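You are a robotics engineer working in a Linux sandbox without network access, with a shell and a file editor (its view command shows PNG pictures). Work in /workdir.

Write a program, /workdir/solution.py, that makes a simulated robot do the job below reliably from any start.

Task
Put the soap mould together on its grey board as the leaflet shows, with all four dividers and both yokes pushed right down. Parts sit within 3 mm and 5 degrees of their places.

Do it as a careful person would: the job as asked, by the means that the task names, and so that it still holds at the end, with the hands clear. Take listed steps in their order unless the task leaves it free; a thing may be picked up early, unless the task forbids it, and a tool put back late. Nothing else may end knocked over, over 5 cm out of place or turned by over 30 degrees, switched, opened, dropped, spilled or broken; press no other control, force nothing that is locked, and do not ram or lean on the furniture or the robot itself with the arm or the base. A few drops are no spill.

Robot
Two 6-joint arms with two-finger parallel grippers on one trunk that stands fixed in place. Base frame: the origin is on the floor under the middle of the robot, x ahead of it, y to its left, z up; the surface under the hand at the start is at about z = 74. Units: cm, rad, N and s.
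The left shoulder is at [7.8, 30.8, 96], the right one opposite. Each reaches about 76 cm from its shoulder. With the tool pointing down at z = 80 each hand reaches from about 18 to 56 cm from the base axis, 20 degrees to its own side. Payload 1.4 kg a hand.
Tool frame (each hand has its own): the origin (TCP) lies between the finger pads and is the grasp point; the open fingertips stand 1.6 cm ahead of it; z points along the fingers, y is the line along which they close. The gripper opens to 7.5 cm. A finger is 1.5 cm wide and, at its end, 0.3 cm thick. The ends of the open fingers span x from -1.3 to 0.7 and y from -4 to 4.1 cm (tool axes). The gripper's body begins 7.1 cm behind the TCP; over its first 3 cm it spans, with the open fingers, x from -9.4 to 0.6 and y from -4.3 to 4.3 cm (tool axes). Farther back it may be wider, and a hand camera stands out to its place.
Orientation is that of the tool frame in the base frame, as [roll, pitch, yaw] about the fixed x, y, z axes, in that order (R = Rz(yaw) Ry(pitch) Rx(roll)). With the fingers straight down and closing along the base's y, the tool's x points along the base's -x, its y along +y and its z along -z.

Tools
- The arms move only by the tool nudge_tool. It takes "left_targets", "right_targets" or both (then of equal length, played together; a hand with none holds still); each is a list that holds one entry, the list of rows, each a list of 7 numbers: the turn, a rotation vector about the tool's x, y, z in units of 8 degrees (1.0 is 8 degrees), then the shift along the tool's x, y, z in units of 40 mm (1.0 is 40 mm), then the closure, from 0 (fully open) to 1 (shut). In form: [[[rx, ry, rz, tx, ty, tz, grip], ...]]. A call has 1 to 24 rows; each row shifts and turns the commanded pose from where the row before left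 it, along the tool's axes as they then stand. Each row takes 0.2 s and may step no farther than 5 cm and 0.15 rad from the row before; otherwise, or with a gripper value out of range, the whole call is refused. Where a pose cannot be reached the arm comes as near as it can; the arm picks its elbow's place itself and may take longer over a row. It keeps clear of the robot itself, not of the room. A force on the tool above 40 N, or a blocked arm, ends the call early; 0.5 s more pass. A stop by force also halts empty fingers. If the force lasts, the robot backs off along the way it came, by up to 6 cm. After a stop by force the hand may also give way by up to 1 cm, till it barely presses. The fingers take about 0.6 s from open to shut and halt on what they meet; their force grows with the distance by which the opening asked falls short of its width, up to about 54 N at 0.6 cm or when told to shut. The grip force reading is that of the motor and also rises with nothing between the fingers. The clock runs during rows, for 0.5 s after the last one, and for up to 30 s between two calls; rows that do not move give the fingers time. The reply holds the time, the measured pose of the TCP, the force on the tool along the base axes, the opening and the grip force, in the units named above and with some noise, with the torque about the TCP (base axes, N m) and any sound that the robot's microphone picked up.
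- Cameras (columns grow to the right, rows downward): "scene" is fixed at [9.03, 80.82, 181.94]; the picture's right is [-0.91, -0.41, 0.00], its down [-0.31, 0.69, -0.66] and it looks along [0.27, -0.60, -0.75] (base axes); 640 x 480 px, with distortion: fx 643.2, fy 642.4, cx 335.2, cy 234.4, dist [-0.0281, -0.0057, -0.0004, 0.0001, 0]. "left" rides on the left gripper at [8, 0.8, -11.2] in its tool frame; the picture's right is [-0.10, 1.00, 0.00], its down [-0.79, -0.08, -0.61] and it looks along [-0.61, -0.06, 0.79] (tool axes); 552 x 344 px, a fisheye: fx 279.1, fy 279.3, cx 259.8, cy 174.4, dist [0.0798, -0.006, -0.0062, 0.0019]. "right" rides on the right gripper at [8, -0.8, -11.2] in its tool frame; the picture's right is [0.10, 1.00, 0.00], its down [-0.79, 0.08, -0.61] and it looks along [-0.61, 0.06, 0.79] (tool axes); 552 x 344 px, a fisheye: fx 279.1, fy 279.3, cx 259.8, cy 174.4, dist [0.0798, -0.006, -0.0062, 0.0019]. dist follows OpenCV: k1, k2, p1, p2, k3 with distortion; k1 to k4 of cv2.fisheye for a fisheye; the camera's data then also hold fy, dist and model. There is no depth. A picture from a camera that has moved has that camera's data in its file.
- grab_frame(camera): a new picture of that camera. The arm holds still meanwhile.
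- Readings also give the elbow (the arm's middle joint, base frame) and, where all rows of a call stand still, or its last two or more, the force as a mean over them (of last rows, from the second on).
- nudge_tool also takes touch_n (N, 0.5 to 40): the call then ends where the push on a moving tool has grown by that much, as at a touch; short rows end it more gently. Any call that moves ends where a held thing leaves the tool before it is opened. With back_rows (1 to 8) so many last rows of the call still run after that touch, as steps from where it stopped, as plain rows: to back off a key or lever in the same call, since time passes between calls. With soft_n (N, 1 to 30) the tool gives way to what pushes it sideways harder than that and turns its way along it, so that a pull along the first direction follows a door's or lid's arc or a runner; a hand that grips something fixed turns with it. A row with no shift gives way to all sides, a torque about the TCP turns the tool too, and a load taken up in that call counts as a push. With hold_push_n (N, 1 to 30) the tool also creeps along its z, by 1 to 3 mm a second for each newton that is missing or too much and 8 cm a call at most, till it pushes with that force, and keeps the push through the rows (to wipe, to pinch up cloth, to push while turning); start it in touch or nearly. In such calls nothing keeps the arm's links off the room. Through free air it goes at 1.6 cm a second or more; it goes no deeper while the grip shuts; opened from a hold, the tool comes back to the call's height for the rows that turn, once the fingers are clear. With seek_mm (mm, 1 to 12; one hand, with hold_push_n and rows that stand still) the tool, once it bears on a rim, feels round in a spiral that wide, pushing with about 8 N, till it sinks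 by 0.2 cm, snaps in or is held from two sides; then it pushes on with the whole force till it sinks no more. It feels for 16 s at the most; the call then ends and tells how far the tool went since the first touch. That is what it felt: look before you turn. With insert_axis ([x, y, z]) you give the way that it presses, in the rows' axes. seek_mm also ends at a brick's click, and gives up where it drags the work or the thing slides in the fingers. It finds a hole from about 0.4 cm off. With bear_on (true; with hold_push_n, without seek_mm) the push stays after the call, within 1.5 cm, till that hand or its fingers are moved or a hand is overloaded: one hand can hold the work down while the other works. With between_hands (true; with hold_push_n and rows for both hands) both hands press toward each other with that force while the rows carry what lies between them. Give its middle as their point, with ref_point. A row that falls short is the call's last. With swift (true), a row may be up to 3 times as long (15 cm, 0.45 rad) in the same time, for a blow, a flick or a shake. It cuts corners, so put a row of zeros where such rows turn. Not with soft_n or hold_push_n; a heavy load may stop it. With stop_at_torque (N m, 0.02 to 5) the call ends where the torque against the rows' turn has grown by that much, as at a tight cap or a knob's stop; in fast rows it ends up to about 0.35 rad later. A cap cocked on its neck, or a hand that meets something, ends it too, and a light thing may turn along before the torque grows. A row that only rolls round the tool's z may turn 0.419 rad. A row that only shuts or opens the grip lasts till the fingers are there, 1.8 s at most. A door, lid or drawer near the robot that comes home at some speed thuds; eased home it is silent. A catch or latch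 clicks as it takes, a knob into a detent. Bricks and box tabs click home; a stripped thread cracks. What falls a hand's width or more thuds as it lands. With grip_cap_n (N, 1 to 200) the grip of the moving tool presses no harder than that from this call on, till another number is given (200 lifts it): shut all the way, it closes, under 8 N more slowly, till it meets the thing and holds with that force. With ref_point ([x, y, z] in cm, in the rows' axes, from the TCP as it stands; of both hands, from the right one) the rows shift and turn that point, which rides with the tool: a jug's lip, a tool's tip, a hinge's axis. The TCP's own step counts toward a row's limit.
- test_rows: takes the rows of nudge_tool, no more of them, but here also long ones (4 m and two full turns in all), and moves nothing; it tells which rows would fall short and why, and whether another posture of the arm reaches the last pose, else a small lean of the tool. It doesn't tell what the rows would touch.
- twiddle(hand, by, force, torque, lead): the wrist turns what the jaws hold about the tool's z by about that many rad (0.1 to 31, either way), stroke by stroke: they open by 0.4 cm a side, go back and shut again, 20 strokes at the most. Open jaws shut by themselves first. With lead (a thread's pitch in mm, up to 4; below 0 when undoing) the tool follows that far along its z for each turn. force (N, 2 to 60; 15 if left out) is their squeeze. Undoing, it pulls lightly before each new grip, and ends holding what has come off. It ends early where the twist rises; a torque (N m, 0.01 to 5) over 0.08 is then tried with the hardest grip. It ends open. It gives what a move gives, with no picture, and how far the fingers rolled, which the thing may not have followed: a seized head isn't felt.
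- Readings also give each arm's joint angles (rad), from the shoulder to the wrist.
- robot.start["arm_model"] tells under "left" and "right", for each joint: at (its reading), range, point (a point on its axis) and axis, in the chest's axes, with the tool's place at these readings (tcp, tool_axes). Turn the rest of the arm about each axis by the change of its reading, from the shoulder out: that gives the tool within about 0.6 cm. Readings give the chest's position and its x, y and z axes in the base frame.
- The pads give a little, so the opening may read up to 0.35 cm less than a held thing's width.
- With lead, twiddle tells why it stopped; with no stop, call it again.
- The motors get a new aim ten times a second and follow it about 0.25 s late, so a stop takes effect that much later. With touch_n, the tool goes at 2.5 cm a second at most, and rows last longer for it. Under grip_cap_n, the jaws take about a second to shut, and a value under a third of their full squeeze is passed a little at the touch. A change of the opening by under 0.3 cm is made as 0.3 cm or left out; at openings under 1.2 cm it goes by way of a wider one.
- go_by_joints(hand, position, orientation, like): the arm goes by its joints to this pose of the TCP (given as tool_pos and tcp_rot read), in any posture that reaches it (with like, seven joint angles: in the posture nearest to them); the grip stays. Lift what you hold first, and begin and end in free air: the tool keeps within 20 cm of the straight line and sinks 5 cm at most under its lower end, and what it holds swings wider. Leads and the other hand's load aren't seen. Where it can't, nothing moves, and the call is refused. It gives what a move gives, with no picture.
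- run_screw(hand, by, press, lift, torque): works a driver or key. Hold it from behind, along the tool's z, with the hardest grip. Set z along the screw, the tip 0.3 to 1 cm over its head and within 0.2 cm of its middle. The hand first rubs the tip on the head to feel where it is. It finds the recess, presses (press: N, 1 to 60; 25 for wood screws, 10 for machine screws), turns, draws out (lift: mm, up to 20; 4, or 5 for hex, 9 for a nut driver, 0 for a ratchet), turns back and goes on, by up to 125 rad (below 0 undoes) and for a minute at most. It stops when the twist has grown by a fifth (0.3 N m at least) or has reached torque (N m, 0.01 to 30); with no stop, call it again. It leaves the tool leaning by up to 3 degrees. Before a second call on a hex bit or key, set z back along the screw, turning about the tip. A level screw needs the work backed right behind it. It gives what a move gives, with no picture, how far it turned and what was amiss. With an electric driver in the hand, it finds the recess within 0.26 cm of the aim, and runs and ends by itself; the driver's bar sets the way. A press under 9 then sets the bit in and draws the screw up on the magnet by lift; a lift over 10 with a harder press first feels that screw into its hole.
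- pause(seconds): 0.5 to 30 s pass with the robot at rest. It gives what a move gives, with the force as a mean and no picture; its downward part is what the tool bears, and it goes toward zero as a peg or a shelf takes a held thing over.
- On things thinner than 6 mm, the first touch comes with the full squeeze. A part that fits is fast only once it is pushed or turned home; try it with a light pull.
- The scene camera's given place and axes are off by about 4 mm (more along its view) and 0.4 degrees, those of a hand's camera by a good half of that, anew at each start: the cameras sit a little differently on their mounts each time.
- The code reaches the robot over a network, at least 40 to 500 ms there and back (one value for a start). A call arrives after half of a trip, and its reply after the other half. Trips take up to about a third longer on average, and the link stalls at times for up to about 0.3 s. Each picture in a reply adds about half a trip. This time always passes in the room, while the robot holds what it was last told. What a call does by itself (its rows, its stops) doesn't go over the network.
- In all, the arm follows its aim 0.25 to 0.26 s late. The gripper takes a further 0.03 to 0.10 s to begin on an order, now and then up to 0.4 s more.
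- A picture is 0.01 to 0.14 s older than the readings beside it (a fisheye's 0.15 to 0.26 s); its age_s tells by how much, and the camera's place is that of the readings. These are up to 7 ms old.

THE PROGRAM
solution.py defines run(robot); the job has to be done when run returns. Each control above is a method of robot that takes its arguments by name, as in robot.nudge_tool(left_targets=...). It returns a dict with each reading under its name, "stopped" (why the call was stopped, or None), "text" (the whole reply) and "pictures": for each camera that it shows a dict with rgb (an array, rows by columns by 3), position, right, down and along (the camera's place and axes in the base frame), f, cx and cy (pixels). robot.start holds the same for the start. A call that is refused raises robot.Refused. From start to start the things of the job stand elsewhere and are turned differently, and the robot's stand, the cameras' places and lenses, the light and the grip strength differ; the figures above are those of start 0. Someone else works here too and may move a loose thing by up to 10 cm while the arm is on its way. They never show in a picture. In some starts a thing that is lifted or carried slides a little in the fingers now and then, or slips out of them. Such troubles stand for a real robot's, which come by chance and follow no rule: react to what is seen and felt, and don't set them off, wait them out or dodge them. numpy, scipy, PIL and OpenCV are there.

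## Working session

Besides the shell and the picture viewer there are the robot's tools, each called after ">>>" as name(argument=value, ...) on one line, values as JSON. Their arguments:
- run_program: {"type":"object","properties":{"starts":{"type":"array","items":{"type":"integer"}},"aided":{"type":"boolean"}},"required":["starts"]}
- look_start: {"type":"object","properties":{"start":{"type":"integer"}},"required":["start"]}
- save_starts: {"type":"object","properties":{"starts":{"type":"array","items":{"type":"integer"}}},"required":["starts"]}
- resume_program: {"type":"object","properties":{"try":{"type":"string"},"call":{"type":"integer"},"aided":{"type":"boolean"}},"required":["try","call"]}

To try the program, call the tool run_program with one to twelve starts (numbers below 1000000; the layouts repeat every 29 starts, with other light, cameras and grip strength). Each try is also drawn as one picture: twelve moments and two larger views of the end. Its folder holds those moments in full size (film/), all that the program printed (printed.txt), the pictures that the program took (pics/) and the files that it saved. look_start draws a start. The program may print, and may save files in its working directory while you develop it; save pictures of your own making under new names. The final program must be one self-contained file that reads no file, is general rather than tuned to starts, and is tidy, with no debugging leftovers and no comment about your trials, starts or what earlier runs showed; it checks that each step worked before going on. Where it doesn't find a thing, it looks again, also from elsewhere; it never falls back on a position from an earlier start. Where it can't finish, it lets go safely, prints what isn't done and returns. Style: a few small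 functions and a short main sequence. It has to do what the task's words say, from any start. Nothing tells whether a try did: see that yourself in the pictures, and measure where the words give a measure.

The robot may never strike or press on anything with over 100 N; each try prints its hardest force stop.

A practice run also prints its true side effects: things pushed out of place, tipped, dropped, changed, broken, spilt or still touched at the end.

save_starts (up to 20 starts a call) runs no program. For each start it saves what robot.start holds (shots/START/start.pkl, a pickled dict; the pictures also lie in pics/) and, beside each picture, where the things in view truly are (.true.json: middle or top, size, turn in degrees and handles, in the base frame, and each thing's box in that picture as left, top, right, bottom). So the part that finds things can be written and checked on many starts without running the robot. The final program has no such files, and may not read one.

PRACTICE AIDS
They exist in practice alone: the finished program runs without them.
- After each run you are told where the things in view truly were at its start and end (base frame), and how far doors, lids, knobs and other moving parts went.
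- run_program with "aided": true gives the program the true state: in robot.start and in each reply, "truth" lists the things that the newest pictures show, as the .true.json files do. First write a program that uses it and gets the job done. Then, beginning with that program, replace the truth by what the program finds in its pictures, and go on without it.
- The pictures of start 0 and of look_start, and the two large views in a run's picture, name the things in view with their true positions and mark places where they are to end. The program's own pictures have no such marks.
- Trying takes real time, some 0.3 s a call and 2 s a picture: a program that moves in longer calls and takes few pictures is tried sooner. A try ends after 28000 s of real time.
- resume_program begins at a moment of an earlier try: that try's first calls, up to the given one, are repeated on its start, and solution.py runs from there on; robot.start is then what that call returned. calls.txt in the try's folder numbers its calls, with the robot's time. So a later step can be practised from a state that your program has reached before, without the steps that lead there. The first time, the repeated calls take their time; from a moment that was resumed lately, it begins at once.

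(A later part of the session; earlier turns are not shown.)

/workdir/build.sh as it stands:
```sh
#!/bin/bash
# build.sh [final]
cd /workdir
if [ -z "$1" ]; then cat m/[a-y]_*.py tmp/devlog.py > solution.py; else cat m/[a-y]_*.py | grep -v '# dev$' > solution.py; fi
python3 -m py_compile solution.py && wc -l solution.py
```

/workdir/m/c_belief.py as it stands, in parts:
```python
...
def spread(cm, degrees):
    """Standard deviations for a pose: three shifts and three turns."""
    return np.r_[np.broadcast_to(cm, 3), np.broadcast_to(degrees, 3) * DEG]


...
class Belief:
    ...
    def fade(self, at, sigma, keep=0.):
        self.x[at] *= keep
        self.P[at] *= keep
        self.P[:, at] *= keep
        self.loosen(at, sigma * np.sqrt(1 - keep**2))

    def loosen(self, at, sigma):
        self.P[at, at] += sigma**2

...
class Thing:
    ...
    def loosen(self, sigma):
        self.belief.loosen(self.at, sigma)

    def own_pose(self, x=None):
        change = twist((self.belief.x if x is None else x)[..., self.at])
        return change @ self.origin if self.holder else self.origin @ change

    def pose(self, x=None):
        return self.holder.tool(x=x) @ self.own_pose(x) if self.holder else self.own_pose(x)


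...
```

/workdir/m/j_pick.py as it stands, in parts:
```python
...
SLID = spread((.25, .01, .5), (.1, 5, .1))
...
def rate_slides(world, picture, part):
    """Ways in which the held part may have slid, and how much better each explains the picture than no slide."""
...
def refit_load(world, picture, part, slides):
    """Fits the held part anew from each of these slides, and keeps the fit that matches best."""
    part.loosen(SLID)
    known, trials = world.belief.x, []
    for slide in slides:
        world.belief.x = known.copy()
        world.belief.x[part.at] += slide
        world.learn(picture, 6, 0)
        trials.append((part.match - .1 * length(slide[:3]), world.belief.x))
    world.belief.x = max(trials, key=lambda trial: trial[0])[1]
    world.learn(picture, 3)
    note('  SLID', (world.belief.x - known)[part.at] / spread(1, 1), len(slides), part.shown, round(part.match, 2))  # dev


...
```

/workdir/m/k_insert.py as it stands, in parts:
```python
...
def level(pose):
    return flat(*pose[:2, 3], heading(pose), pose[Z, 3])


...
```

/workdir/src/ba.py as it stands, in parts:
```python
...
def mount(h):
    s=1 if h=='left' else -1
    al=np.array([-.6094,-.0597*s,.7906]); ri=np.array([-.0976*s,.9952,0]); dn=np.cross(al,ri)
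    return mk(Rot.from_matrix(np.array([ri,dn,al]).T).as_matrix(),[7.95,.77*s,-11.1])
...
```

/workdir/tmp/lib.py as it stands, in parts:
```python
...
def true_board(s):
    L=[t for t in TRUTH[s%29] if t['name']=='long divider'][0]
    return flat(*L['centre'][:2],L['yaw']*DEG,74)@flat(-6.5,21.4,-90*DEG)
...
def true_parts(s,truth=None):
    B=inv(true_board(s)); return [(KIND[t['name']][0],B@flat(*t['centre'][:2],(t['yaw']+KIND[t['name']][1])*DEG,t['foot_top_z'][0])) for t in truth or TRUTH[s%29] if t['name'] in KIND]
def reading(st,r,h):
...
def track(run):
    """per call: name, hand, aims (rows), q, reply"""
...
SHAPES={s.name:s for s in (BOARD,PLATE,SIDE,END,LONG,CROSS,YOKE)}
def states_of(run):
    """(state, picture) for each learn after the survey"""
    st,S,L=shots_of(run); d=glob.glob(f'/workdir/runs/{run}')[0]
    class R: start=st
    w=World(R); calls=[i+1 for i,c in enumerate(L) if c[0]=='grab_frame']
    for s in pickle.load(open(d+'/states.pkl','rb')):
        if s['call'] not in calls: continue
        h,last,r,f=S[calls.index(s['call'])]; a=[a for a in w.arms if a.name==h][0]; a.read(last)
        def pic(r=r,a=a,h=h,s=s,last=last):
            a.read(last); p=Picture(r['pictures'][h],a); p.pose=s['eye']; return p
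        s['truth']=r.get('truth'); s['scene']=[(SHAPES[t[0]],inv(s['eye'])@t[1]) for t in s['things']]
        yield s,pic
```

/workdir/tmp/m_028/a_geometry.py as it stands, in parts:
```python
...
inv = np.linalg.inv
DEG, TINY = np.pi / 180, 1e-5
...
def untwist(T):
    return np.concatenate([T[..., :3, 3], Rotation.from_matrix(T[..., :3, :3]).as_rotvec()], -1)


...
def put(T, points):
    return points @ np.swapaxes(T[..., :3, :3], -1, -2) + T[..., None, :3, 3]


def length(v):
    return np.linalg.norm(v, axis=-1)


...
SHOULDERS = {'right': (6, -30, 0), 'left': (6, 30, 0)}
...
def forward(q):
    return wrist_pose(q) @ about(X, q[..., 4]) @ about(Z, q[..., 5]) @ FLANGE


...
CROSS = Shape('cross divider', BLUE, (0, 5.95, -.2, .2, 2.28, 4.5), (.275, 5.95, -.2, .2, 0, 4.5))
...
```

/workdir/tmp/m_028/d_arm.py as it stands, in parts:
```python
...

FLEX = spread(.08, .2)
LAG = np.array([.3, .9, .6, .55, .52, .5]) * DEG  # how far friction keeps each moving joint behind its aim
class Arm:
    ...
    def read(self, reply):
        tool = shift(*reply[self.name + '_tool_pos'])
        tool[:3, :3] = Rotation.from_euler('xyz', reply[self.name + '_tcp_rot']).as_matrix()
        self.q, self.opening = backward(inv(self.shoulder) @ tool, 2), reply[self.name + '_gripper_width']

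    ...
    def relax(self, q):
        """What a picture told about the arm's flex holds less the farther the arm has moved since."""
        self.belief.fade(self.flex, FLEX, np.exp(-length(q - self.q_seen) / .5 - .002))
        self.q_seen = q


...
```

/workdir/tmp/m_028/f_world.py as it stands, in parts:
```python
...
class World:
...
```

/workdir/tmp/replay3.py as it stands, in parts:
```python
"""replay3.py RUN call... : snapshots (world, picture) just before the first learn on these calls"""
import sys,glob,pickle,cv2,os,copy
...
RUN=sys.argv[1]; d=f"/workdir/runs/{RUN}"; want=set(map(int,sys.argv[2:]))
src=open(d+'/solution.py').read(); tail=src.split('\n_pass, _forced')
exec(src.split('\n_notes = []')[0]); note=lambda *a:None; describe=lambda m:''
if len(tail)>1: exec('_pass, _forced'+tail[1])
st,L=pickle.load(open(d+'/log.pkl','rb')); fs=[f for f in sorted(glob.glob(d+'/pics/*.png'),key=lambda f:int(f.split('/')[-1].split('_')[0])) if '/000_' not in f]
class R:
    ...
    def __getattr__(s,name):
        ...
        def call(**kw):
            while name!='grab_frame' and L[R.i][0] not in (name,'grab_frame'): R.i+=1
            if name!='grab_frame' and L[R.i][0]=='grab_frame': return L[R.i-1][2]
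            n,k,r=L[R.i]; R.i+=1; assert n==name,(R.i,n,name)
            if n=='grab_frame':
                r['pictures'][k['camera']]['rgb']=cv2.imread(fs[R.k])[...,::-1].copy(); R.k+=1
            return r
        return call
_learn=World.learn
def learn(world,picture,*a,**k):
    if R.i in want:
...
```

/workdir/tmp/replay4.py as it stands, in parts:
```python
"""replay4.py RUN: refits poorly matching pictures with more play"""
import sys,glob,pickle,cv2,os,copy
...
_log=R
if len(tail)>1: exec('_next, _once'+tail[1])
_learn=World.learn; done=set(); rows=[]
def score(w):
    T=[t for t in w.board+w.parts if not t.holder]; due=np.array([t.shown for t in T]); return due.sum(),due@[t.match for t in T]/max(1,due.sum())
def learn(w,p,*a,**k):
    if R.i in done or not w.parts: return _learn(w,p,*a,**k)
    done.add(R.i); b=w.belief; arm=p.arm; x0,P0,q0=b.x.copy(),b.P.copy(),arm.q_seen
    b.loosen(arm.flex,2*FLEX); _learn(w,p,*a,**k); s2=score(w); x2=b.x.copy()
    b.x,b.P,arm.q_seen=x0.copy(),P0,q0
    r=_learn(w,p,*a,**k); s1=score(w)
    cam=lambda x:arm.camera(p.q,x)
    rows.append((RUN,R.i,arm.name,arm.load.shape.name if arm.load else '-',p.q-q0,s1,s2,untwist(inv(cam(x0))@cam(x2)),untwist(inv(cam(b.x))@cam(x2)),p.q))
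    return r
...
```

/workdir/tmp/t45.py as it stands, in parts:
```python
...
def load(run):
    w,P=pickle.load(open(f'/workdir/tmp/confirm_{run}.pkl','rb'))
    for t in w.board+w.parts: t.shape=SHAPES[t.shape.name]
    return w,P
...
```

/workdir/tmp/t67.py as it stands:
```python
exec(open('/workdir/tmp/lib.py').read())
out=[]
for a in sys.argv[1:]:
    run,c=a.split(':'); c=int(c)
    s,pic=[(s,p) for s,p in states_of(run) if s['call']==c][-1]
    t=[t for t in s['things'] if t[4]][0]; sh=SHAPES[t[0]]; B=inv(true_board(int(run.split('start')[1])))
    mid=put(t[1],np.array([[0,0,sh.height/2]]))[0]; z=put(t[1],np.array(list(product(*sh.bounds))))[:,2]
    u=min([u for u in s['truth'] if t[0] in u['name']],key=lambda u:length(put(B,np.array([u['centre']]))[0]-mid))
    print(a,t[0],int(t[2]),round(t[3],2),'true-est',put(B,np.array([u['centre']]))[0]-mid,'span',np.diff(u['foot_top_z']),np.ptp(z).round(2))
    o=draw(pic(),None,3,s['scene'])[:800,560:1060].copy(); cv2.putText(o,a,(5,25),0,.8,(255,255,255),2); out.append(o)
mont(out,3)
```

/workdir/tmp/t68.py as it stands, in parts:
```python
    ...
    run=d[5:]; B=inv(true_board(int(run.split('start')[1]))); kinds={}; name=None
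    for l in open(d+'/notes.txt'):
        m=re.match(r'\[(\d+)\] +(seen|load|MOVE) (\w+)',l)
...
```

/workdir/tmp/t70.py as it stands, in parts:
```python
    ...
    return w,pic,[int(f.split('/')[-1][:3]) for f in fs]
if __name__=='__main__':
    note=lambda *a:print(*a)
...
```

```bash
cd /workdir/tmp && cat > t76.py <<'E'
import glob,pickle,numpy as np
np.set_printoptions(precision=1,suppress=True,linewidth=190); D=180/np.pi
R=[r for f in sorted(glob.glob('play_*.pkl')) for r in pickle.load(open(f,'rb'))]
R=[r for r in R if r[5][0]>100]
s1=np.array([r[5][1] for r in R]); s2=np.array([r[6][1] for r in R]); print(len(R),np.percentile(s1,[1,5,10,25,50])*100,np.percentile(s2,[1,5,10,25,50])*100,(s2-s1>.05).sum(),(s2-s1<-.05).sum())
for r in R:
    if abs(r[6][1]-r[5][1])>.1: print(r[0][-3:],r[1],r[2][0],r[3][:4],'dq',r[4]*D,'%.2f %.2f'%(r[5][1],r[6][1]),'jump',r[7]*[10,10,10,D*10,D*10,D*10],'left',r[8]*[10,10,10,D*10,D*10,D*10])
E
python3 t76.py
```

```text
981 [38.9 65.3 71.3 76.6 80.6] [64.  71.4 74.1 77.4 81. ] 64 1
215 76 l side dq [-0.1 -1.   0.9  0.1  0.   0.1] 0.65 0.84 jump [ 0.6 -0.5  0.7  0.5  2.4 -0.4] left [ 0.2 -0.4  0.6 -0.6  1.1 -0. ]
215 177 r long dq [-0.4 -0.4  4.  -3.5  0.2  0.1] 0.68 0.85 jump [ 0.7  1.5  1.4 -0.9  1.7 -1.7] left [-0.   1.4  1.4 -0.   0.7 -1.8]
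215 206 r cros dq [-0.1 -0.8  0.1  0.4  0.3  0. ] 0.44 0.82 jump [-1.3  0.1  0.1  1.1 -1.7  0.1] left [-1.   0.3 -0.3  1.2 -0.4  0.6]
215 257 r cros dq [ 0.4 -0.3  0.2 -0.4  0.3  0.2] 0.57 0.80 jump [-0.8  0.1  0.   1.1 -2.5  1.2] left [-0.4  0.2 -0.4  1.  -1.7  1.2]
215 356 l yoke dq [ 0.1 -0.1 -0.   0.   0.2  0. ] 0.70 0.84 jump [-0.3 -0.1 -0.1  0.6 -2.4  0.9] left [-0.1 -0.1  0.1  0.5 -1.8  0.8]
215 383 r yoke dq [-0.8 -0.5  0.2  0.9 -0.   0.1] 0.53 0.82 jump [ 0.6  1.3  1.1  0.9  1.8 -1.4] left [ 0.8  0.8  1.   0.8  2.2 -0.4]
216 83 l side dq [-0.1 -0.4 -0.6  1.   0.2  0.1] 0.46 0.82 jump [ 0.8 -0.4  0.6  1.2  3.2  0.2] left [ 0.7 -0.7  0.4  0.4  2.4 -0.9]
216 140 r end dq [-0.2 -0.  -0.5  0.4  0.1 -0. ] 0.46 0.72 jump [ 1.  -0.4 -0.3 -0.3  1.  -2.3] left [ 1.1 -0.4 -0.3 -0.6  0.3 -1.5]
216 179 r end dq [ 0.2 -0.5 -0.2  1.  -0.1 -0.5] 0.68 0.81 jump [-0.3 -0.1  1.2  0.7 -1.5  0.5] left [-0.2 -0.2  0.7  0.8 -0.6  0.3]
216 300 r cros dq [ 0.2 -0.4  0.6 -0.3  0.1  0.1] 0.28 0.78 jump [-0.8 -0.7  0.2  1.1 -2.3  0.3] left [-0.8 -0.7  0.2  1.1 -2.3  0.3]
216 417 l yoke dq [-0.  -0.3 -0.1  0.4  0.3  0.6] 0.91 0.78 jump [-0.  -0.7 -0.5 -0.3 -1.   0.5] left [-0.1 -0.6 -0.4 -0.4 -0.3  0.1]
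217 46 l - dq [-0.2  0.9 -0.9 -0.3  0.4  0.1] 0.75 0.88 jump [ 0.4  0.8  0.2  0.3  0.3 -3.3] left [ 0.2  0.2  0.2  0.4  0.2 -2.4]
217 81 l side dq [-1.1  0.3 -0.5  0.9 -0.1  1.3] 0.42 0.75 jump [ 0.7 -0.8  0.9 -0.4  3.1 -1.5] left [ 0.3 -1.1  0.8 -1.3  2.3 -1.2]
217 357 l yoke dq [ 0.2 -0.5 -0.1  1.1  0.  -0. ] 0.55 0.76 jump [-1.3 -0.9  0.8  0.9  1.3  2.5] left [-1.4 -0.5  0.8  0.4  1.2  1.6]
218 93 l side dq [ 0.3  0.3 -1.2  1.5  0.1  0. ] 0.57 0.78 jump [ 0.1 -0.6 -0.4  1.3 -3.4  1.5] left [ 0.4 -0.5 -0.3  0.8 -2.2  0.3]
218 127 r end dq [-0.  -0.4 -0.6  0.9  0.1 -0.2] 0.14 0.78 jump [ 0.2  1.2  1.2 -0.7 -3.4  1.7] left [ 0.2  1.1  1.1 -0.7 -3.3  1.6]
218 130 r end dq [ 0.1 -2.6 -1.6  3.9  0.  -0.1] 0.32 0.79 jump [ 0.1  1.5  1.3 -0.  -3.1  2. ] left [ 0.4  0.7  0.7  0.8 -2.1  0.7]
219 61 l side dq [ 0.8 -1.7  6.5 -6.6 -4.3  0.1] 0.59 0.70 jump [-1.9 -1.2  1.4 -0.8  0.2 -1.8] left [-2.  -0.8  1.6 -1.   0.6 -0.8]
219 103 l side dq [ 0.2 -0.1  0.3 -0.6 -0.2 -0.2] 0.65 0.79 jump [-0.6  0.8  1.   0.5 -1.4  0.8] left [-0.6  0.9  1.1  0.9 -0.1  1.6]
219 273 r end dq [ 0.2  0.7  0.8 -2.2 -0.6  0.1] 0.52 0.67 jump [-1.9  0.2  0.6 -0.1 -0.3  1.4] left [-1.4  0.   0.4  0.   0.8  1.3]
219 357 r end dq [-0.2 -0.   0.2  0.1 -0.1 -0. ] 0.66 0.89 jump [ 0.7 -0.2 -0.7  0.2  2.1 -0.5] left [ 0.6 -0.1 -0.7  0.   1.7 -0.6]
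219 436 r cros dq [ 0.4 -0.1 -0.3  0.5 -0.5 -0. ] 0.18 0.78 jump [-1.5 -0.4 -0.2  1.6 -2.2  2.3] left [-1.4 -0.4 -0.2  1.6 -2.2  2.3]
219 524 r cros dq [ 0.1  0.5 -0.3  0.1  0.4  0.4] 0.56 0.82 jump [-0.7 -1.1  0.1  0.6 -1.7  1.1] left [-0.4 -0.6 -0.2  0.6 -1.1  1.6]
219 628 r yoke dq [-0.4 -0.2 -0.1  1.7 -0.1 -0.2] 0.38 0.78 jump [ 1.2  0.9  1.5 -0.1  1.6 -1.9] left [ 0.9  0.6  1.1  0.3  0.8 -1. ]
220 78 l side dq [-0.4 -1.   0.5  0.2  0.3  0. ] 0.39 0.77 jump [ 1.2 -0.2  0.   0.8  3.4 -1.3] left [ 1.1 -0.5 -0.1  0.5  3.2 -1.3]
220 127 r end dq [-0.1  0.   0.2 -0.2 -0.  -0. ] 0.57 0.77 jump [ 0.7 -0.2 -0.2 -0.1  0.7 -0.8] left [ 0.8 -0.1 -0.1 -0.   0.4 -0.5]
220 181 l end dq [ 0.1  0.4 -0.3  0.7  0.1 -0.2] 0.44 0.77 jump [-0.4 -0.3  1.1 -1.  -2.6 -0.1] left [-0.3 -0.3  1.3 -0.9 -1.8  0.1]
220 209 r long dq [-0.3  0.1 -0.7  1.1  0.3 -0. ] 0.21 0.80 jump [ 1.7 -0.8  0.4  0.4  0.6 -2.2] left [ 1.7 -0.8  0.4  0.5  0.5 -2.2]
220 400 r - dq [-0.4 -0.3  1.5 -0.5 -0.3  0.3] 0.37 0.82 jump [ 1.2  1.5  1.9  1.9  3.5 -0.3] left [ 1.2  1.3  1.7  1.2  3.5 -0.2]
220 405 r yoke dq [-0.1 -0.1 -1.4  1.8  0.2 -0. ] 0.45 0.72 jump [ 1.   0.4  1.6  0.1  1.7 -1.5] left [ 0.6  0.3  1.1 -0.   0.4 -0.5]
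221 48 l side dq [ 0.3  0.3  0.7  0.5 -0.2 -0.8] 0.42 0.70 jump [-1.3 -0.5 -0.9 -0.1 -2.3  1.3] left [-1.   0.2 -0.7 -0.3 -1.7  1.2]
221 58 l side dq [ 0.7 -2.7  9.1 -8.5 -4.4  0.3] 0.55 0.66 jump [-0.3 -1.4  1.5  1.9 -2.6 -2.2] left [-0.4 -0.8  1.1  0.2 -1.5 -2.3]
221 84 l - dq [-0.3  0.2 -0.1  0.4  0.5  0.4] 0.39 0.78 jump [ 1.8  0.3  0.6 -1.3  2.2 -2.1] left [ 1.5  0.2  0.6 -1.6  2.1 -2.2]
221 103 l side dq [-0.2 -0.5 -0.9  2.  -0.1 -0.3] 0.55 0.77 jump [ 0.7 -0.2  0.1  0.5  3.   0.2] left [ 0.3 -0.4  0.1 -0.5  1.8 -0.3]
221 140 r - dq [-0.3 -0.1 -0.4 -0.4  0.2  0.1] 0.26 0.83 jump [ 0.3  0.6  0.6  0.1  3.2 -2.5] left [ 0.3  0.6  0.6  0.1  3.2 -2.5]
221 227 r end dq [-0.2 -0.3  1.  -1.   0.3  0.3] 0.82 0.92 jump [ 0.7 -0.3 -1.1 -0.3  1.7  0.2] left [ 0.1 -0.1 -0.9 -0.4  1.1 -0.2]
221 335 r cros dq [ 0.6 -0.3 -0.1  1.5 -0.  -0.3] 0.58 0.78 jump [-1.2 -0.5 -0.3  0.5 -1.8  1. ] left [-0.7 -0.4 -0.6  0.3 -0.8  1.5]
222 49 r side dq [-0.4  0.2 -0.3  1.6  0.1  0. ] 0.60 0.85 jump [ 0.8 -1.4 -1.4  0.1  1.7 -2. ] left [ 0.1 -0.7 -1.  -0.   1.3 -2.2]
222 89 l side dq [-0.  -0.3  0.3  1.1 -0.   0.4] 0.49 0.71 jump [-0.2 -1.1  0.4  1.2  0.1  1.3] left [-0.1 -0.7  0.1  1.  -0.7  0.5]
222 96 l side dq [ 1.1 -2.1  4.7 -5.4 -3.4 -0.7] 0.56 0.83 jump [-1.2  1.6  1.4 -0.1 -2.3  1.3] left [-0.6  2.1  1.2 -0.1 -1.   1.6]
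222 102 l side dq [ 0.1 -0.3  0.7 -1.  -0.2 -0.2] 0.50 0.81 jump [-0.1  1.4  1.1  0.  -1.6  1.3] left [-0.2  1.6  1.1  0.1 -1.2  1.5]
222 108 l side dq [-0.   0.1 -0.2  0.4  0.   0.3] 0.53 0.82 jump [-0.4  1.4  0.9 -0.7 -0.8  1.5] left [-0.5  1.5  1.  -0.7 -0.6  1.6]
223 129 r - dq [ 0.3  0.9  0.3  0.8 -0.1  0.1] 0.52 0.81 jump [ 0.4  1.2  0.5  0.8 -1.2  2.2] left [ 0.5  0.9  0.5  0.6 -1.1  1.5]
223 194 r end dq [-0.2  0.4  1.4 -2.3 -0.3 -0.3] 0.76 0.91 jump [ 1.3 -0.3 -0.8  0.9  2.8 -0.3] left [ 0.7 -0.  -0.8  0.5  0.7 -1.3]
223 238 r long dq [-0.2  0.   0.5 -0.   0.1 -0.2] 0.62 0.84 jump [-0.1  0.7  1.2 -0.8  2.  -1.8] left [-0.1  0.8  1.1 -0.4  1.5 -1.9]
```

```bash
cd /workdir/tmp && cat > t77.py <<'E'
from lib import *
rows=[]
for f in sorted(glob.glob('play_*.pkl')):
    R=pickle.load(open(f,'rb')); run=R[0][0]; tr=track(run)
    st,L=pickle.load(open(f'/workdir/runs/{run}/log.pkl','rb'))
    class Rb: start=st
    w=World(Rb); mount={a.name:a.mount for a in w.arms}
    way={h:np.zeros(6) for h in SHOULDERS}; lag={}; ways={}; qprev={}
    for c,n,h,aims,q,r in tr:
        if n=='nudge_tool':
            for a,b in zip(aims,aims[1:]): way[h]=np.clip(way[h]+(b-a)/(.5*DEG),-1,1)
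        ways[c,h]=(way[h].copy(),aims[-1]-q)
    prev={}
    for r in R:
        c,h=r[1],r[2]; k=(c-1,h)
        if k not in ways: continue
        q=r[9]; cam=lambda q:forward(q)@mount[h]
        J=untwist(inv(cam(q))@cam(q+1e-6*np.eye(6))).T/1e-6
        if h in prev and abs(r[4]).max()<6*DEG and r[6][0]>300 and r[6][1]>.7 and prev[h][2]==r[3]:
            W=np.diag(1/spread(.03,.05)); dj=np.linalg.solve(J.T@W@W@J+np.eye(6)/(.3*DEG)**2,J.T@W@W@r[7])
            rows.append((run,h,dj/DEG,ways[k][0]-prev[h][0],(ways[k][1]-prev[h][1])/DEG,r[4]/DEG,r[7]))
        prev[h]=(*ways[k],r[3])
dj,dw,dl,dq,jump=[np.array([r[i] for r in rows]) for i in (2,3,4,5,6)]
print(len(rows),'sd',dj.std(0),'p95',np.percentile(abs(dj),95,0),'jump sd',jump.std(0)/spread(.1,.1))
for name,v in ('way',dw),('lag',dl),('dq',np.clip(dq,-.3,.3)):
    print(name,'corr',np.array([np.corrcoef(dj[:,j],v[:,j])[0,1] for j in range(6)]),'slope',np.array([dj[:,j]@v[:,j]/(v[:,j]@v[:,j]) for j in range(6)]))
E
python3 t77.py
```

```text
470 sd [0.1  0.07 0.11 0.1  0.08 0.07] p95 [0.2  0.14 0.22 0.21 0.16 0.14] jump sd [0.53 0.44 0.43 0.69 1.07 0.86]
way corr [-0.73 -0.37 -0.09 -0.12 -0.41 -0.26] slope [-0.15 -0.04 -0.01 -0.02 -0.05 -0.03]
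lag corr [-0.47 -0.32  0.09  0.03 -0.34 -0.19] slope [-0.33 -0.03  0.01  0.01 -0.08 -0.04]
dq corr [-0.67 -0.26 -0.15 -0.16 -0.29 -0.2 ] slope [-0.47 -0.06 -0.06 -0.06 -0.15 -0.08]
```

```bash
cd /workdir/tmp && mkdir -p play_a && mv play_031* play_a/ && python3 - <<'E'
s=open('replay4.py').read()
s=s.replace("b.loosen(arm.flex,2*FLEX); _learn(w,p,*a,**k)","b.fade(arm.flex,spread(.1,.2),np.exp(-2*np.sqrt(length(p.q-q0)))); arm.q_seen=p.q; _learn(w,p,*a,**k)")
open('replay5.py','w').write(s)
E
export OMP_NUM_THREADS=1 OPENBLAS_NUM_THREADS=1; echo 031_start215 031_start216 031_start218 031_start220 031_start221 031_start222 | timeout 570 xargs -P2 -n1 python3 replay5.py | grep -v "Setback\|together"; python3 - <<'E'
import glob,pickle,numpy as np
np.set_printoptions(precision=2,suppress=True,linewidth=190)
A=[];B=[]
for f in sorted(glob.glob('play_031*.pkl')):
    B+=pickle.load(open(f,'rb')); A+=pickle.load(open('play_a/'+f,'rb'))
s=np.array([(a[5][1],b[6][1],a[6][1]) for a,b in zip(A,B) if a[5][0]>100])
print(len(s)); print(np.percentile(s,[0,1,2,5,10,50],0).T); print(s[s[:,2]-s[:,1]>.05].T)
E
```

```text
621
[[0.   0.37 0.46 0.6  0.71 0.8 ]
 [0.   0.63 0.67 0.71 0.74 0.81]
 [0.   0.62 0.67 0.71 0.74 0.81]]
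[[0.75 0.77 0.81 0.64 0.73]
 [0.76 0.79 0.8  0.65 0.72]
 [0.83 0.84 0.85 0.72 0.77]]
```

```bash
cd /workdir && python3 - <<'E'
def sub(f,a,b):
    s=open(f).read(); assert s.count(a)==1,(f,a,s.count(a)); open(f,'w').write(s.replace(a,b))
sub('m/d_arm.py','FLEX = spread(.08, .2)','FLEX = spread(.1, .2)  # how far bending and play in the joints let the tool stray')
sub('m/d_arm.py','np.exp(-length(q - self.q_seen) / .5 - .002)','np.exp(-2 * np.sqrt(length(q - self.q_seen)) - .002)')
E
cd tmp && python3 t67.py 031_start219:173 031_start219:179 031_start219:209 031_start219:228 031_start219:273 031_start219:280
```

```text
031_start219:173 end 38 0.63 true-est [-0.2  -0.01  0.01] span [5.7] 5.71
031_start219:179 end 43 0.42 true-est [ 0.04 -0.33 -1.99] span [9.8] 5.73
031_start219:209 end 34 0.66 true-est [-0.26 -0.42 -2.04] span [6.9] 6.85
031_start219:228 end 47 0.69 true-est [ 0.04 -0.02 -0.82] span [7.2] 5.51
031_start219:273 end 47 0.78 true-est [ 0.08  0.   -0.28] span [7.2] 6.24
031_start219:280 end 36 0.35 true-est [ 0.05 -0.07 -0.51] span [7.9] 5.55
```

View /workdir/tmp/a.png

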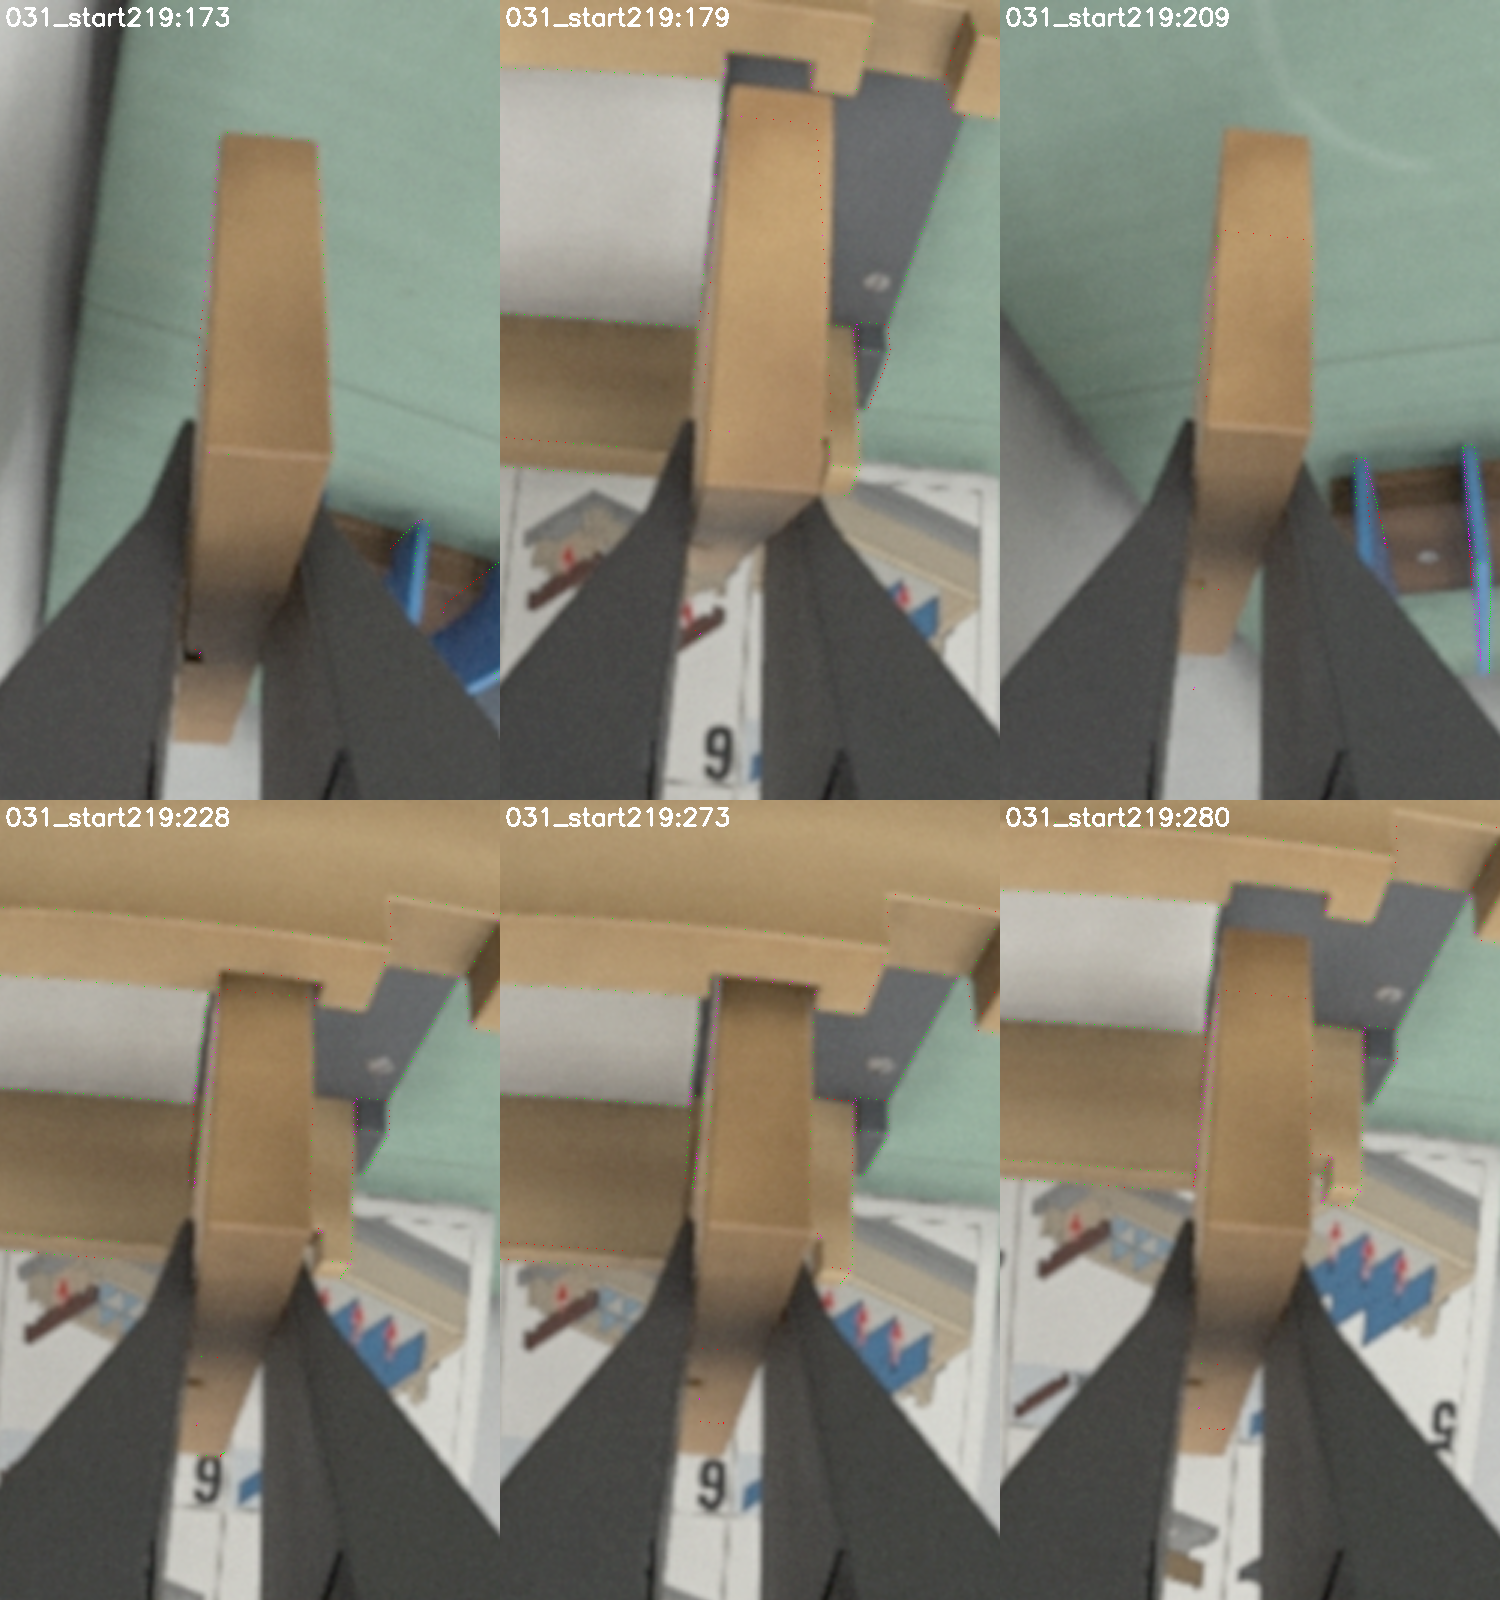

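```bash
cd /workdir/tmp && rm -f snap_* && python3 - <<'E'
s=open('replay3.py').read()
s=s.replace("tail=src.split('\\n_pass, _forced')","tail=src.split('\\n_next, _once')").replace("if len(tail)>1: exec('_pass, _forced'+tail[1])\n","")
s=s.replace("_learn=World.learn\n","_log=R\nif len(tail)>1: exec('_next, _once'+tail[1])\n_learn=World.learn\n")
open('replay3.py','w').write(s)
E
cat > t78.py <<'E'
from lib import *
import os,re
jobs=[]
for d in sorted(glob.glob('/workdir/runs/02[3-8]_*'))+sorted(glob.glob('/workdir/runs/03[01]_*')):
    run=d.split('/')[-1]
    if run[:3]=='026': continue
    st,L=pickle.load(open(d+'/log.pkl','rb')); S=pickle.load(open(d+'/states.pkl','rb')); B=inv(true_board(int(run.split('start')[1])))
    slid={int(x) for x in re.findall(r'\[(\d+)\]   SLID',open(d+'/notes.txt').read())}
    first={}
    for s in S: first.setdefault(s['call'],s)
    calls=[];n=0
    for c,s in first.items():
        h=[t for t in s['things'] if t[4]]
        if not h or L[c-1][0]!='grab_frame': n=0; continue
        t=h[0]; sh=SHAPES[t[0]]; mid=put(t[1],np.array([[0,0,sh.height/2]]))[0]
        us=[u for u in L[c-1][2].get('truth',[]) if t[0] in u['name']]
        if not us or sh is CROSS: continue
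        u=min(us,key=lambda u:length(put(B,np.array([u['centre']]))[0]-mid)); err=put(B,np.array([u['centre']]))[0]-mid
        if (abs(err[Z])>.35 or c in slid) and n<3: calls.append(c); n+=1
    if calls: jobs.append(run+' '+' '.join(map(str,calls)))
open('jobs.txt','w').write('\n'.join(jobs)+'\n'); print(len(jobs),sum(len(j.split())-1 for j in jobs))
E
python3 t78.py; export OMP_NUM_THREADS=1 OPENBLAS_NUM_THREADS=1; (xargs -P2 -L1 python3 replay3.py < jobs.txt > replay.out 2>&1; echo done >> replay.out) & sleep 540; grep -c snap replay.out
```

```text
59 228
66
```

```bash
cd /workdir/tmp; sleep 570; grep -c snap replay.out; tail -1 replay.out
```

```text
126
snap 028_start179 204
```

```bash
cd /workdir/tmp; for i in $(seq 57); do tail -1 replay.out | grep -q '^done' && break; sleep 10; done; grep -c snap replay.out; tail -1 replay.out
```

```text
189
done
```

```bash
cd /workdir/tmp; grep ERR replay.out | cut -c1-100 | head -20; cat > t79.py <<'E'
"""fits every slide snapshot from many starts; keeps all outcomes"""
from lib import *
import __main__, lib
for k in dir(lib):
    if not k.startswith('_'): setattr(__main__,k,getattr(lib,k))
lib.note=lambda *a:None
def load(f):
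    w,p=pickle.load(open(f,'rb')); run,c=f[5:-4].rsplit('_',1); part=p.arm.load
    for t in w.board+w.parts:
        if t.shape is not None: t.shape=SHAPES[t.shape.name]
        t.end_match=1
    st,L=pickle.load(open(f'/workdir/runs/{run}/log.pkl','rb')); B=inv(true_board(int(run.split('start')[1])))
    mid=lambda:put(part.pose(),np.array([[0,0,part.shape.height/2]]))[0]
    u=min([u for u in L[int(c)-1][2]['truth'] if part.shape.name in u['name']],key=lambda u:length(put(B,np.array([u['centre']]))[0]-mid()))
    def error():
        e=(put(B,np.array([u['centre']]))[0]-mid())@level(part.pose())[:3,:3]
        return np.r_[e,float(np.diff(u['foot_top_z'])[0])-np.ptp(put(part.pose(),np.array(list(product(*part.shape.bounds))))[:,2])]
    return w,p,part,error
if __name__=='__main__':
    out={}
    for f in sorted(glob.glob('snap_*'))[int(sys.argv[1])::2]:
        w,p,part,error=load(f)
        w.learn(p,12); base=(part.shown,part.match,part.end_match,error())
        slides,rating=rate_slides(w,p,part)
        own=part.own_pose(); down=np.r_[-own[:3,Z],0,0,0]; tilt=np.r_[0,0,0,0,1,0]
        starts=[slides[rating.argmax()]]+[d*down for d in (.4,.9,1.4,1.9,2.5)]+[d*down+t*DEG*tilt for d in (.3,1.2) for t in (7,14,21)]
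        part.loosen(SLID); known=w.belief.x; T=[]
        for s in starts:
            w.belief.x=known.copy(); w.belief.x[part.at]+=s
            w.learn(p,6,0); T.append((s,(w.belief.x-known)[part.at],part.shown,part.match,part.end_match,error()))
        out[f]=(part.shape.name,base,rating.max(),T,known[part.at])
    pickle.dump(out,open(f'trials{sys.argv[1]}.pkl','wb'))
E
export OMP_NUM_THREADS=1 OPENBLAS_NUM_THREADS=1; python3 t79.py 0 & time python3 t79.py 1; wait
```

```text
ERR 025_start100 KeyError('right')
ERR 025_start101 KeyError('right')
ERR 025_start132 KeyError('right')
ERR 025_start135 KeyError('left')
ERR 025_start138 KeyError('right')
ERR 025_start89 KeyError('right')Traceback (most recent call last):
Traceback (most recent call last):
  File "/workdir/tmp/t79.py", line 22, in <module>
    w,p,part,error=load(f)
                   ~~~~^^^
  File "/workdir/tmp/t79.py", line 14, in load
    u=min([u for u in L[int(c)-1][2]['truth'] if part.shape.name in u['name']],key=lambda u:length(put(B,np.array([u['centre']]))[0]-mid()))
  File "/workdir/tmp/t79.py", line 14, in <lambda>
    u=min([u for u in L[int(c)-1][2]['truth'] if part.shape.name in u['name']],key=lambda u:length(put(B,np.array([u['centre']]))[0]-mid()))
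                                                                                                                                     ~~~^^
  File "/workdir/tmp/t79.py", line 13, in <lambda>
    mid=lambda:put(part.pose(),np.array([[0,0,part.shape.height/2]]))[0]
                   ~~~~~~~~~^^
  File "/workdir/m/c_belief.py", line 60, in pose
    return self.holder.tool(x=x) @ self.own_pose(x) if self.holder else self.own_pose(x)
           ~~~~~~~~~~~~~~~~^^^^^
  File "/workdir/m/d_arm.py", line 38, in tool
    return self.root(x) @ forward(q + self.errors(q, x)) @ self.give(x)
                                                           ~~~~~~~~~^^^
  File "/workdir/m/d_arm.py", line 34, in give
    return twist(x[..., self.flex] + x[..., self.skew] * np.eye(6)[Y])
                                            ^^^^^^^^^
AttributeError: 'Arm' object has no attribute 'skew'
  File "/workdir/tmp/t79.py", line 22, in <module>
    w,p,part,error=load(f)
                   ~~~~^^^
  File "/workdir/tmp/t79.py", line 14, in load
    u=min([u for u in L[int(c)-1][2]['truth'] if part.shape.name in u['name']],key=lambda u:length(put(B,np.array([u['centre']]))[0]-mid()))
  File "/workdir/tmp/t79.py", line 14, in <lambda>
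    u=min([u for u in L[int(c)-1][2]['truth'] if part.shape.name in u['name']],key=lambda u:length(put(B,np.array([u['centre']]))[0]-mid()))
                                                                                                                                     ~~~^^
  File "/workdir/tmp/t79.py", line 13, in <lambda>
    mid=lambda:put(part.pose(),np.array([[0,0,part.shape.height/2]]))[0]
                   ~~~~~~~~~^^
  File "/workdir/m/c_belief.py", line 60, in pose
    return self.holder.tool(x=x) @ self.own_pose(x) if self.holder else self.own_pose(x)
           ~~~~~~~~~~~~~~~~^^^^^
  File "/workdir/m/d_arm.py", line 38, in tool
    return self.root(x) @ forward(q + self.errors(q, x)) @ self.give(x)
                                                           ~~~~~~~~~^^^
  File "/workdir/m/d_arm.py", line 34, in give
    return twist(x[..., self.flex] + x[..., self.skew] * np.eye(6)[Y])
                                            ^^^^^^^^^
AttributeError: 'Arm' object has no attribute 'skew'

real	0m0.697s
user	0m0.884s
sys	0m0.175s
```

```bash
cd /workdir/tmp; sed -i "s/^    for t in w.board+w.parts:\$/    for a in w.arms:\n        if not hasattr(a,'skew'): a.skew=w.belief.add(np.array([1e-3]))\n    for t in w.board+w.parts:/" t79.py; export OMP_NUM_THREADS=1 OPENBLAS_NUM_THREADS=1; (python3 t79.py 0 2>&1 | tail -3) & time python3 t79.py 1 2>&1 | tail -3; wait
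```

```text
    u=min([u for u in L[int(c)-1][2]['truth'] if part.shape.name in u['name']],key=lambda u:length(put(B,np.array([u['centre']]))[0]-mid()))
                                                 ^^^^^^^^^^
AttributeError: 'NoneType' object has no attribute 'shape'
    u=min([u for u in L[int(c)-1][2]['truth'] if part.shape.name in u['name']],key=lambda u:length(put(B,np.array([u['centre']]))[0]-mid()))
                                                 ^^^^^^^^^^
AttributeError: 'NoneType' object has no attribute 'shape'
real	1m15.047s
user	1m13.101s
sys	0m0.573s
```

```bash
cd /workdir/tmp; rm -f snap_025*; sed -i "s/^        w,p,part,error=load(f)\$/        try: w,p,part,error=load(f)\n        except Exception as e: print(f,e); continue/" t79.py; export OMP_NUM_THREADS=1 OPENBLAS_NUM_THREADS=1; (python3 t79.py 0 2>&1 | tail -3) & time python3 t79.py 1 2>&1 | tail -3; wait; cat > t80.py <<'E'
from lib import *
D={**pickle.load(open('trials0.pkl','rb')),**pickle.load(open('trials1.pkl','rb'))}
def bad(e): return max(abs(e[0])/.35,abs(e[2])/.35,abs(e[3])/.6)
def old(v):
    name,base,r,T,_=v; lost=base[0]>25 and (base[1]<.5 or base[2]<.3)
    return max(T[:6] if lost else T[:1],key=lambda t:t[3]-.1*length(t[0][:3]))
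def new(v,k,pen,n,always,tp=0):
    name,base,r,T,_=v; lost=base[0]>25 and (base[1]<.5 or base[2]<.3)
    return max(T[:n] if lost or always else T[:1],key=lambda t:t[3]+k*t[4]-pen*length(t[1][:3])-tp*abs(t[1][4]))
def report(label,f):
    b=np.array([bad(f(v)[5]) for v in D.values()]); print(label,(b>1).sum(),(b>2).sum(),(b>4).sum())
if __name__=='__main__':
    print(len(D)); report('best possible',lambda v:min(v[3],key=lambda t:bad(t[5]))); report('old',old)
    for always,n,k,pen in product((0,1),(6,12),(0,.5,1),(.05,.1,.2)): report((always,n,k,pen),lambda v:new(v,k,pen,n,always))
E
python3 t80.py | paste - - -
```

```text
179	best possible 37 12 10	old 51 23 14
(0, 6, 0, 0.05) 52 22 14	(0, 6, 0, 0.1) 52 22 14	(0, 6, 0, 0.2) 54 26 17
(0, 6, 0.5, 0.05) 50 20 12	(0, 6, 0.5, 0.1) 51 20 12	(0, 6, 0.5, 0.2) 50 21 14
(0, 6, 1, 0.05) 51 19 12	(0, 6, 1, 0.1) 51 20 12	(0, 6, 1, 0.2) 50 21 13
(0, 12, 0, 0.05) 54 27 12	(0, 12, 0, 0.1) 54 27 12	(0, 12, 0, 0.2) 54 28 15
(0, 12, 0.5, 0.05) 52 23 11	(0, 12, 0.5, 0.1) 52 24 10	(0, 12, 0.5, 0.2) 50 24 11
(0, 12, 1, 0.05) 53 22 11	(0, 12, 1, 0.1) 53 24 11	(0, 12, 1, 0.2) 50 24 10
(1, 6, 0, 0.05) 53 22 14	(1, 6, 0, 0.1) 53 21 14	(1, 6, 0, 0.2) 54 25 17
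(1, 6, 0.5, 0.05) 50 20 12	(1, 6, 0.5, 0.1) 51 19 12	(1, 6, 0.5, 0.2) 50 20 14
(1, 6, 1, 0.05) 51 19 12	(1, 6, 1, 0.1) 51 19 12	(1, 6, 1, 0.2) 50 20 13
(1, 12, 0, 0.05) 56 29 12	(1, 12, 0, 0.1) 56 28 12	(1, 12, 0, 0.2) 55 28 15
(1, 12, 0.5, 0.05) 53 24 11	(1, 12, 0.5, 0.1) 53 24 10	(1, 12, 0.5, 0.2) 51 24 11
(1, 12, 1, 0.05) 54 23 11	(1, 12, 1, 0.1) 54 24 11	(1, 12, 1, 0.2) 51 24 11
real	3m30.855s
user	6m52.499s
sys	0m2.310s
```

```bash
cd /workdir/tmp; cat > t81.py <<'E'
from t80 import *
for f,v in sorted(D.items()):
    t=new(v,.5,.1,6,0); b=min(v[3],key=lambda t:bad(t[5]))
    if bad(t[5])>1.6 or t[4]<.4 or t[3]<.5: print(f[5:-4],v[0][:4],'base %d %.2f %.2f r%.2f'%(*v[1][:3],v[2]),'| chosen %d %.2f %.2f'%t[2:5],t[5],'| best %.2f %.2f'%b[3:5],'%.1f'%bad(b[5]))
E
python3 t81.py
```

```text
023_start105_48 side base 66 0.36 0.21 r0.11 | chosen 87 0.68 0.67 [ 0.13  0.13 -0.22 -1.12] | best 0.82 0.50 0.3
024_start124_407 yoke base 39 0.79 0.25 r0.40 | chosen 29 0.86 1.00 [-0.05 -0.03  0.72 -0.56] | best 0.79 1.00 0.7
024_start126_116 end base 90 0.12 0.76 r0.00 | chosen 90 0.12 0.76 [ 0.01  0.24 -0.17 -0.04] | best 0.02 0.25 0.5
024_start126_210 long base 75 0.33 1.00 r0.03 | chosen 76 0.46 1.00 [-0.36  0.04  0.62 -0.44] | best 0.46 1.00 1.8
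024_start126_220 long base 73 0.56 1.00 r0.05 | chosen 73 0.47 0.67 [-0.26  0.09  1.07 -0.28] | best 0.49 0.67 2.2
027_start145_180 end base 32 0.50 0.67 r0.14 | chosen 32 0.55 0.83 [-0.17  0.12 -0.72  1.37] | best 0.53 0.75 0.2
027_start151_400 yoke base 79 0.35 0.14 r0.01 | chosen 75 0.41 0.25 [ 8.2   0.05  0.06 -0.19] | best 0.30 0.29 21.6
027_start151_409 yoke base 68 0.38 0.14 r0.01 | chosen 72 0.42 0.14 [ 7.99 -0.02 -0.17  0.54] | best 0.27 0.31 21.3
027_start151_447 yoke base 66 0.45 0.14 r0.00 | chosen 66 0.45 0.14 [ 8.01  0.03 -0.08 -0.15] | best 0.29 0.29 21.0
027_start151_454 yoke base 68 0.41 0.14 r0.01 | chosen 71 0.45 0.14 [ 7.67 -0.05  0.12 -0.26] | best 0.28 0.15 20.0
027_start151_508 yoke base 46 0.24 0.14 r0.04 | chosen 40 0.42 0.25 [ 7.51  0.03 -0.24 -0.38] | best 0.26 0.35 20.9
027_start151_547 yoke base 58 0.47 0.14 r0.00 | chosen 58 0.47 0.14 [ 7.65  0.05  0.04 -0.02] | best 0.26 0.21 20.7
027_start152_58 side base 53 0.85 1.00 r0.00 | chosen 52 0.85 1.00 [-0.06  0.21 -0.4  -1.04] | best 0.22 0.07 1.1
027_start156_223 long base 71 0.77 1.00 r0.05 | chosen 70 0.84 1.00 [-0.27 -0.02  0.85 -0.3 ] | best 0.83 1.00 1.6
027_start169_152 end base 68 0.15 0.13 r0.13 | chosen 71 0.24 0.21 [-1.94 -0.22 -3.85  8.15] | best 0.26 0.83 7.0
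027_start169_155 end base 72 0.12 0.20 r0.11 | chosen 76 0.14 0.25 [-2.2  -0.2  -3.67  8.32] | best 0.22 0.83 6.9
028_start188_64 side base 45 0.91 1.00 r0.00 | chosen 44 0.91 1.00 [-0.05  0.12 -0.45 -0.99] | best 0.19 0.12 1.5
028_start192_48 side base 51 0.35 0.15 r0.09 | chosen 49 0.38 0.32 [ 0.12  0.03 -2.37 -6.38] | best 0.32 0.20 4.1
028_start192_51 side base 51 0.35 0.15 r0.10 | chosen 57 0.35 0.21 [ 0.95  0.04 -3.73  0.35] | best 0.28 0.21 4.1
028_start197_47 side base 68 0.34 0.23 r0.19 | chosen 117 0.91 0.78 [ 0.15 -0.14 -0.86 -0.59] | best 0.71 0.89 1.1
028_start197_50 side base 68 0.32 0.18 r0.18 | chosen 110 0.84 0.78 [ 0.12 -0.2  -1.06 -0.82] | best 0.76 0.89 1.5
028_start197_54 side base 59 0.73 0.44 r0.15 | chosen 72 0.46 0.94 [ 0.29  0.11  0.2  -1.42] | best 0.53 0.89 1.0
028_start200_408 yoke base 58 0.49 0.14 r0.48 | chosen 56 0.86 0.77 [-0.17 -0.01 -0.63 -1.27] | best 0.60 0.57 0.9
030_start204_86 side base 34 0.74 0.92 r0.00 | chosen 23 0.65 0.22 [-0.19 -0.02  0.24 -0.47] | best 0.65 0.22 0.8
031_start217_64 side base 44 0.89 1.00 r0.00 | chosen 43 0.88 1.00 [-0.1   0.12 -0.39 -0.99] | best 0.23 0.18 1.4
031_start219_176 end base 32 0.09 0.18 r0.22 | chosen 47 0.26 0.50 [ 0.31  0.04 -1.07  3.76] | best 0.59 0.54 1.4
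031_start219_179 end base 37 0.27 0.20 r0.18 | chosen 58 0.43 0.57 [ 0.24  0.05 -1.34  4.2 ] | best 0.73 0.31 2.4
031_start224_475 yoke base 48 0.44 1.00 r0.00 | chosen 49 0.47 1.00 [ 0.06 -0.12  0.12  0.02] | best 0.47 1.00 0.3
```

```bash
cd /workdir && python3 - <<'E'
def sub(f,a,b):
    s=open(f).read(); assert s.count(a)==1,(f,a,s.count(a)); open(f,'w').write(s.replace(a,b))
sub('m/j_pick.py','(part.match - .1 * length(slide[:3]), world.belief.x)','(part.match + .5 * part.end_match - .1 * length(slide[:3]), world.belief.x)')
E
rm -f tmp/snap_*; ./build.sh; rm -rf tmp/m_032; cp -r m tmp/m_032; df -h /workdir | tail -1
```

```text
1565 solution.py
/dev/vda        252G  7.8G   74G  10% /
```

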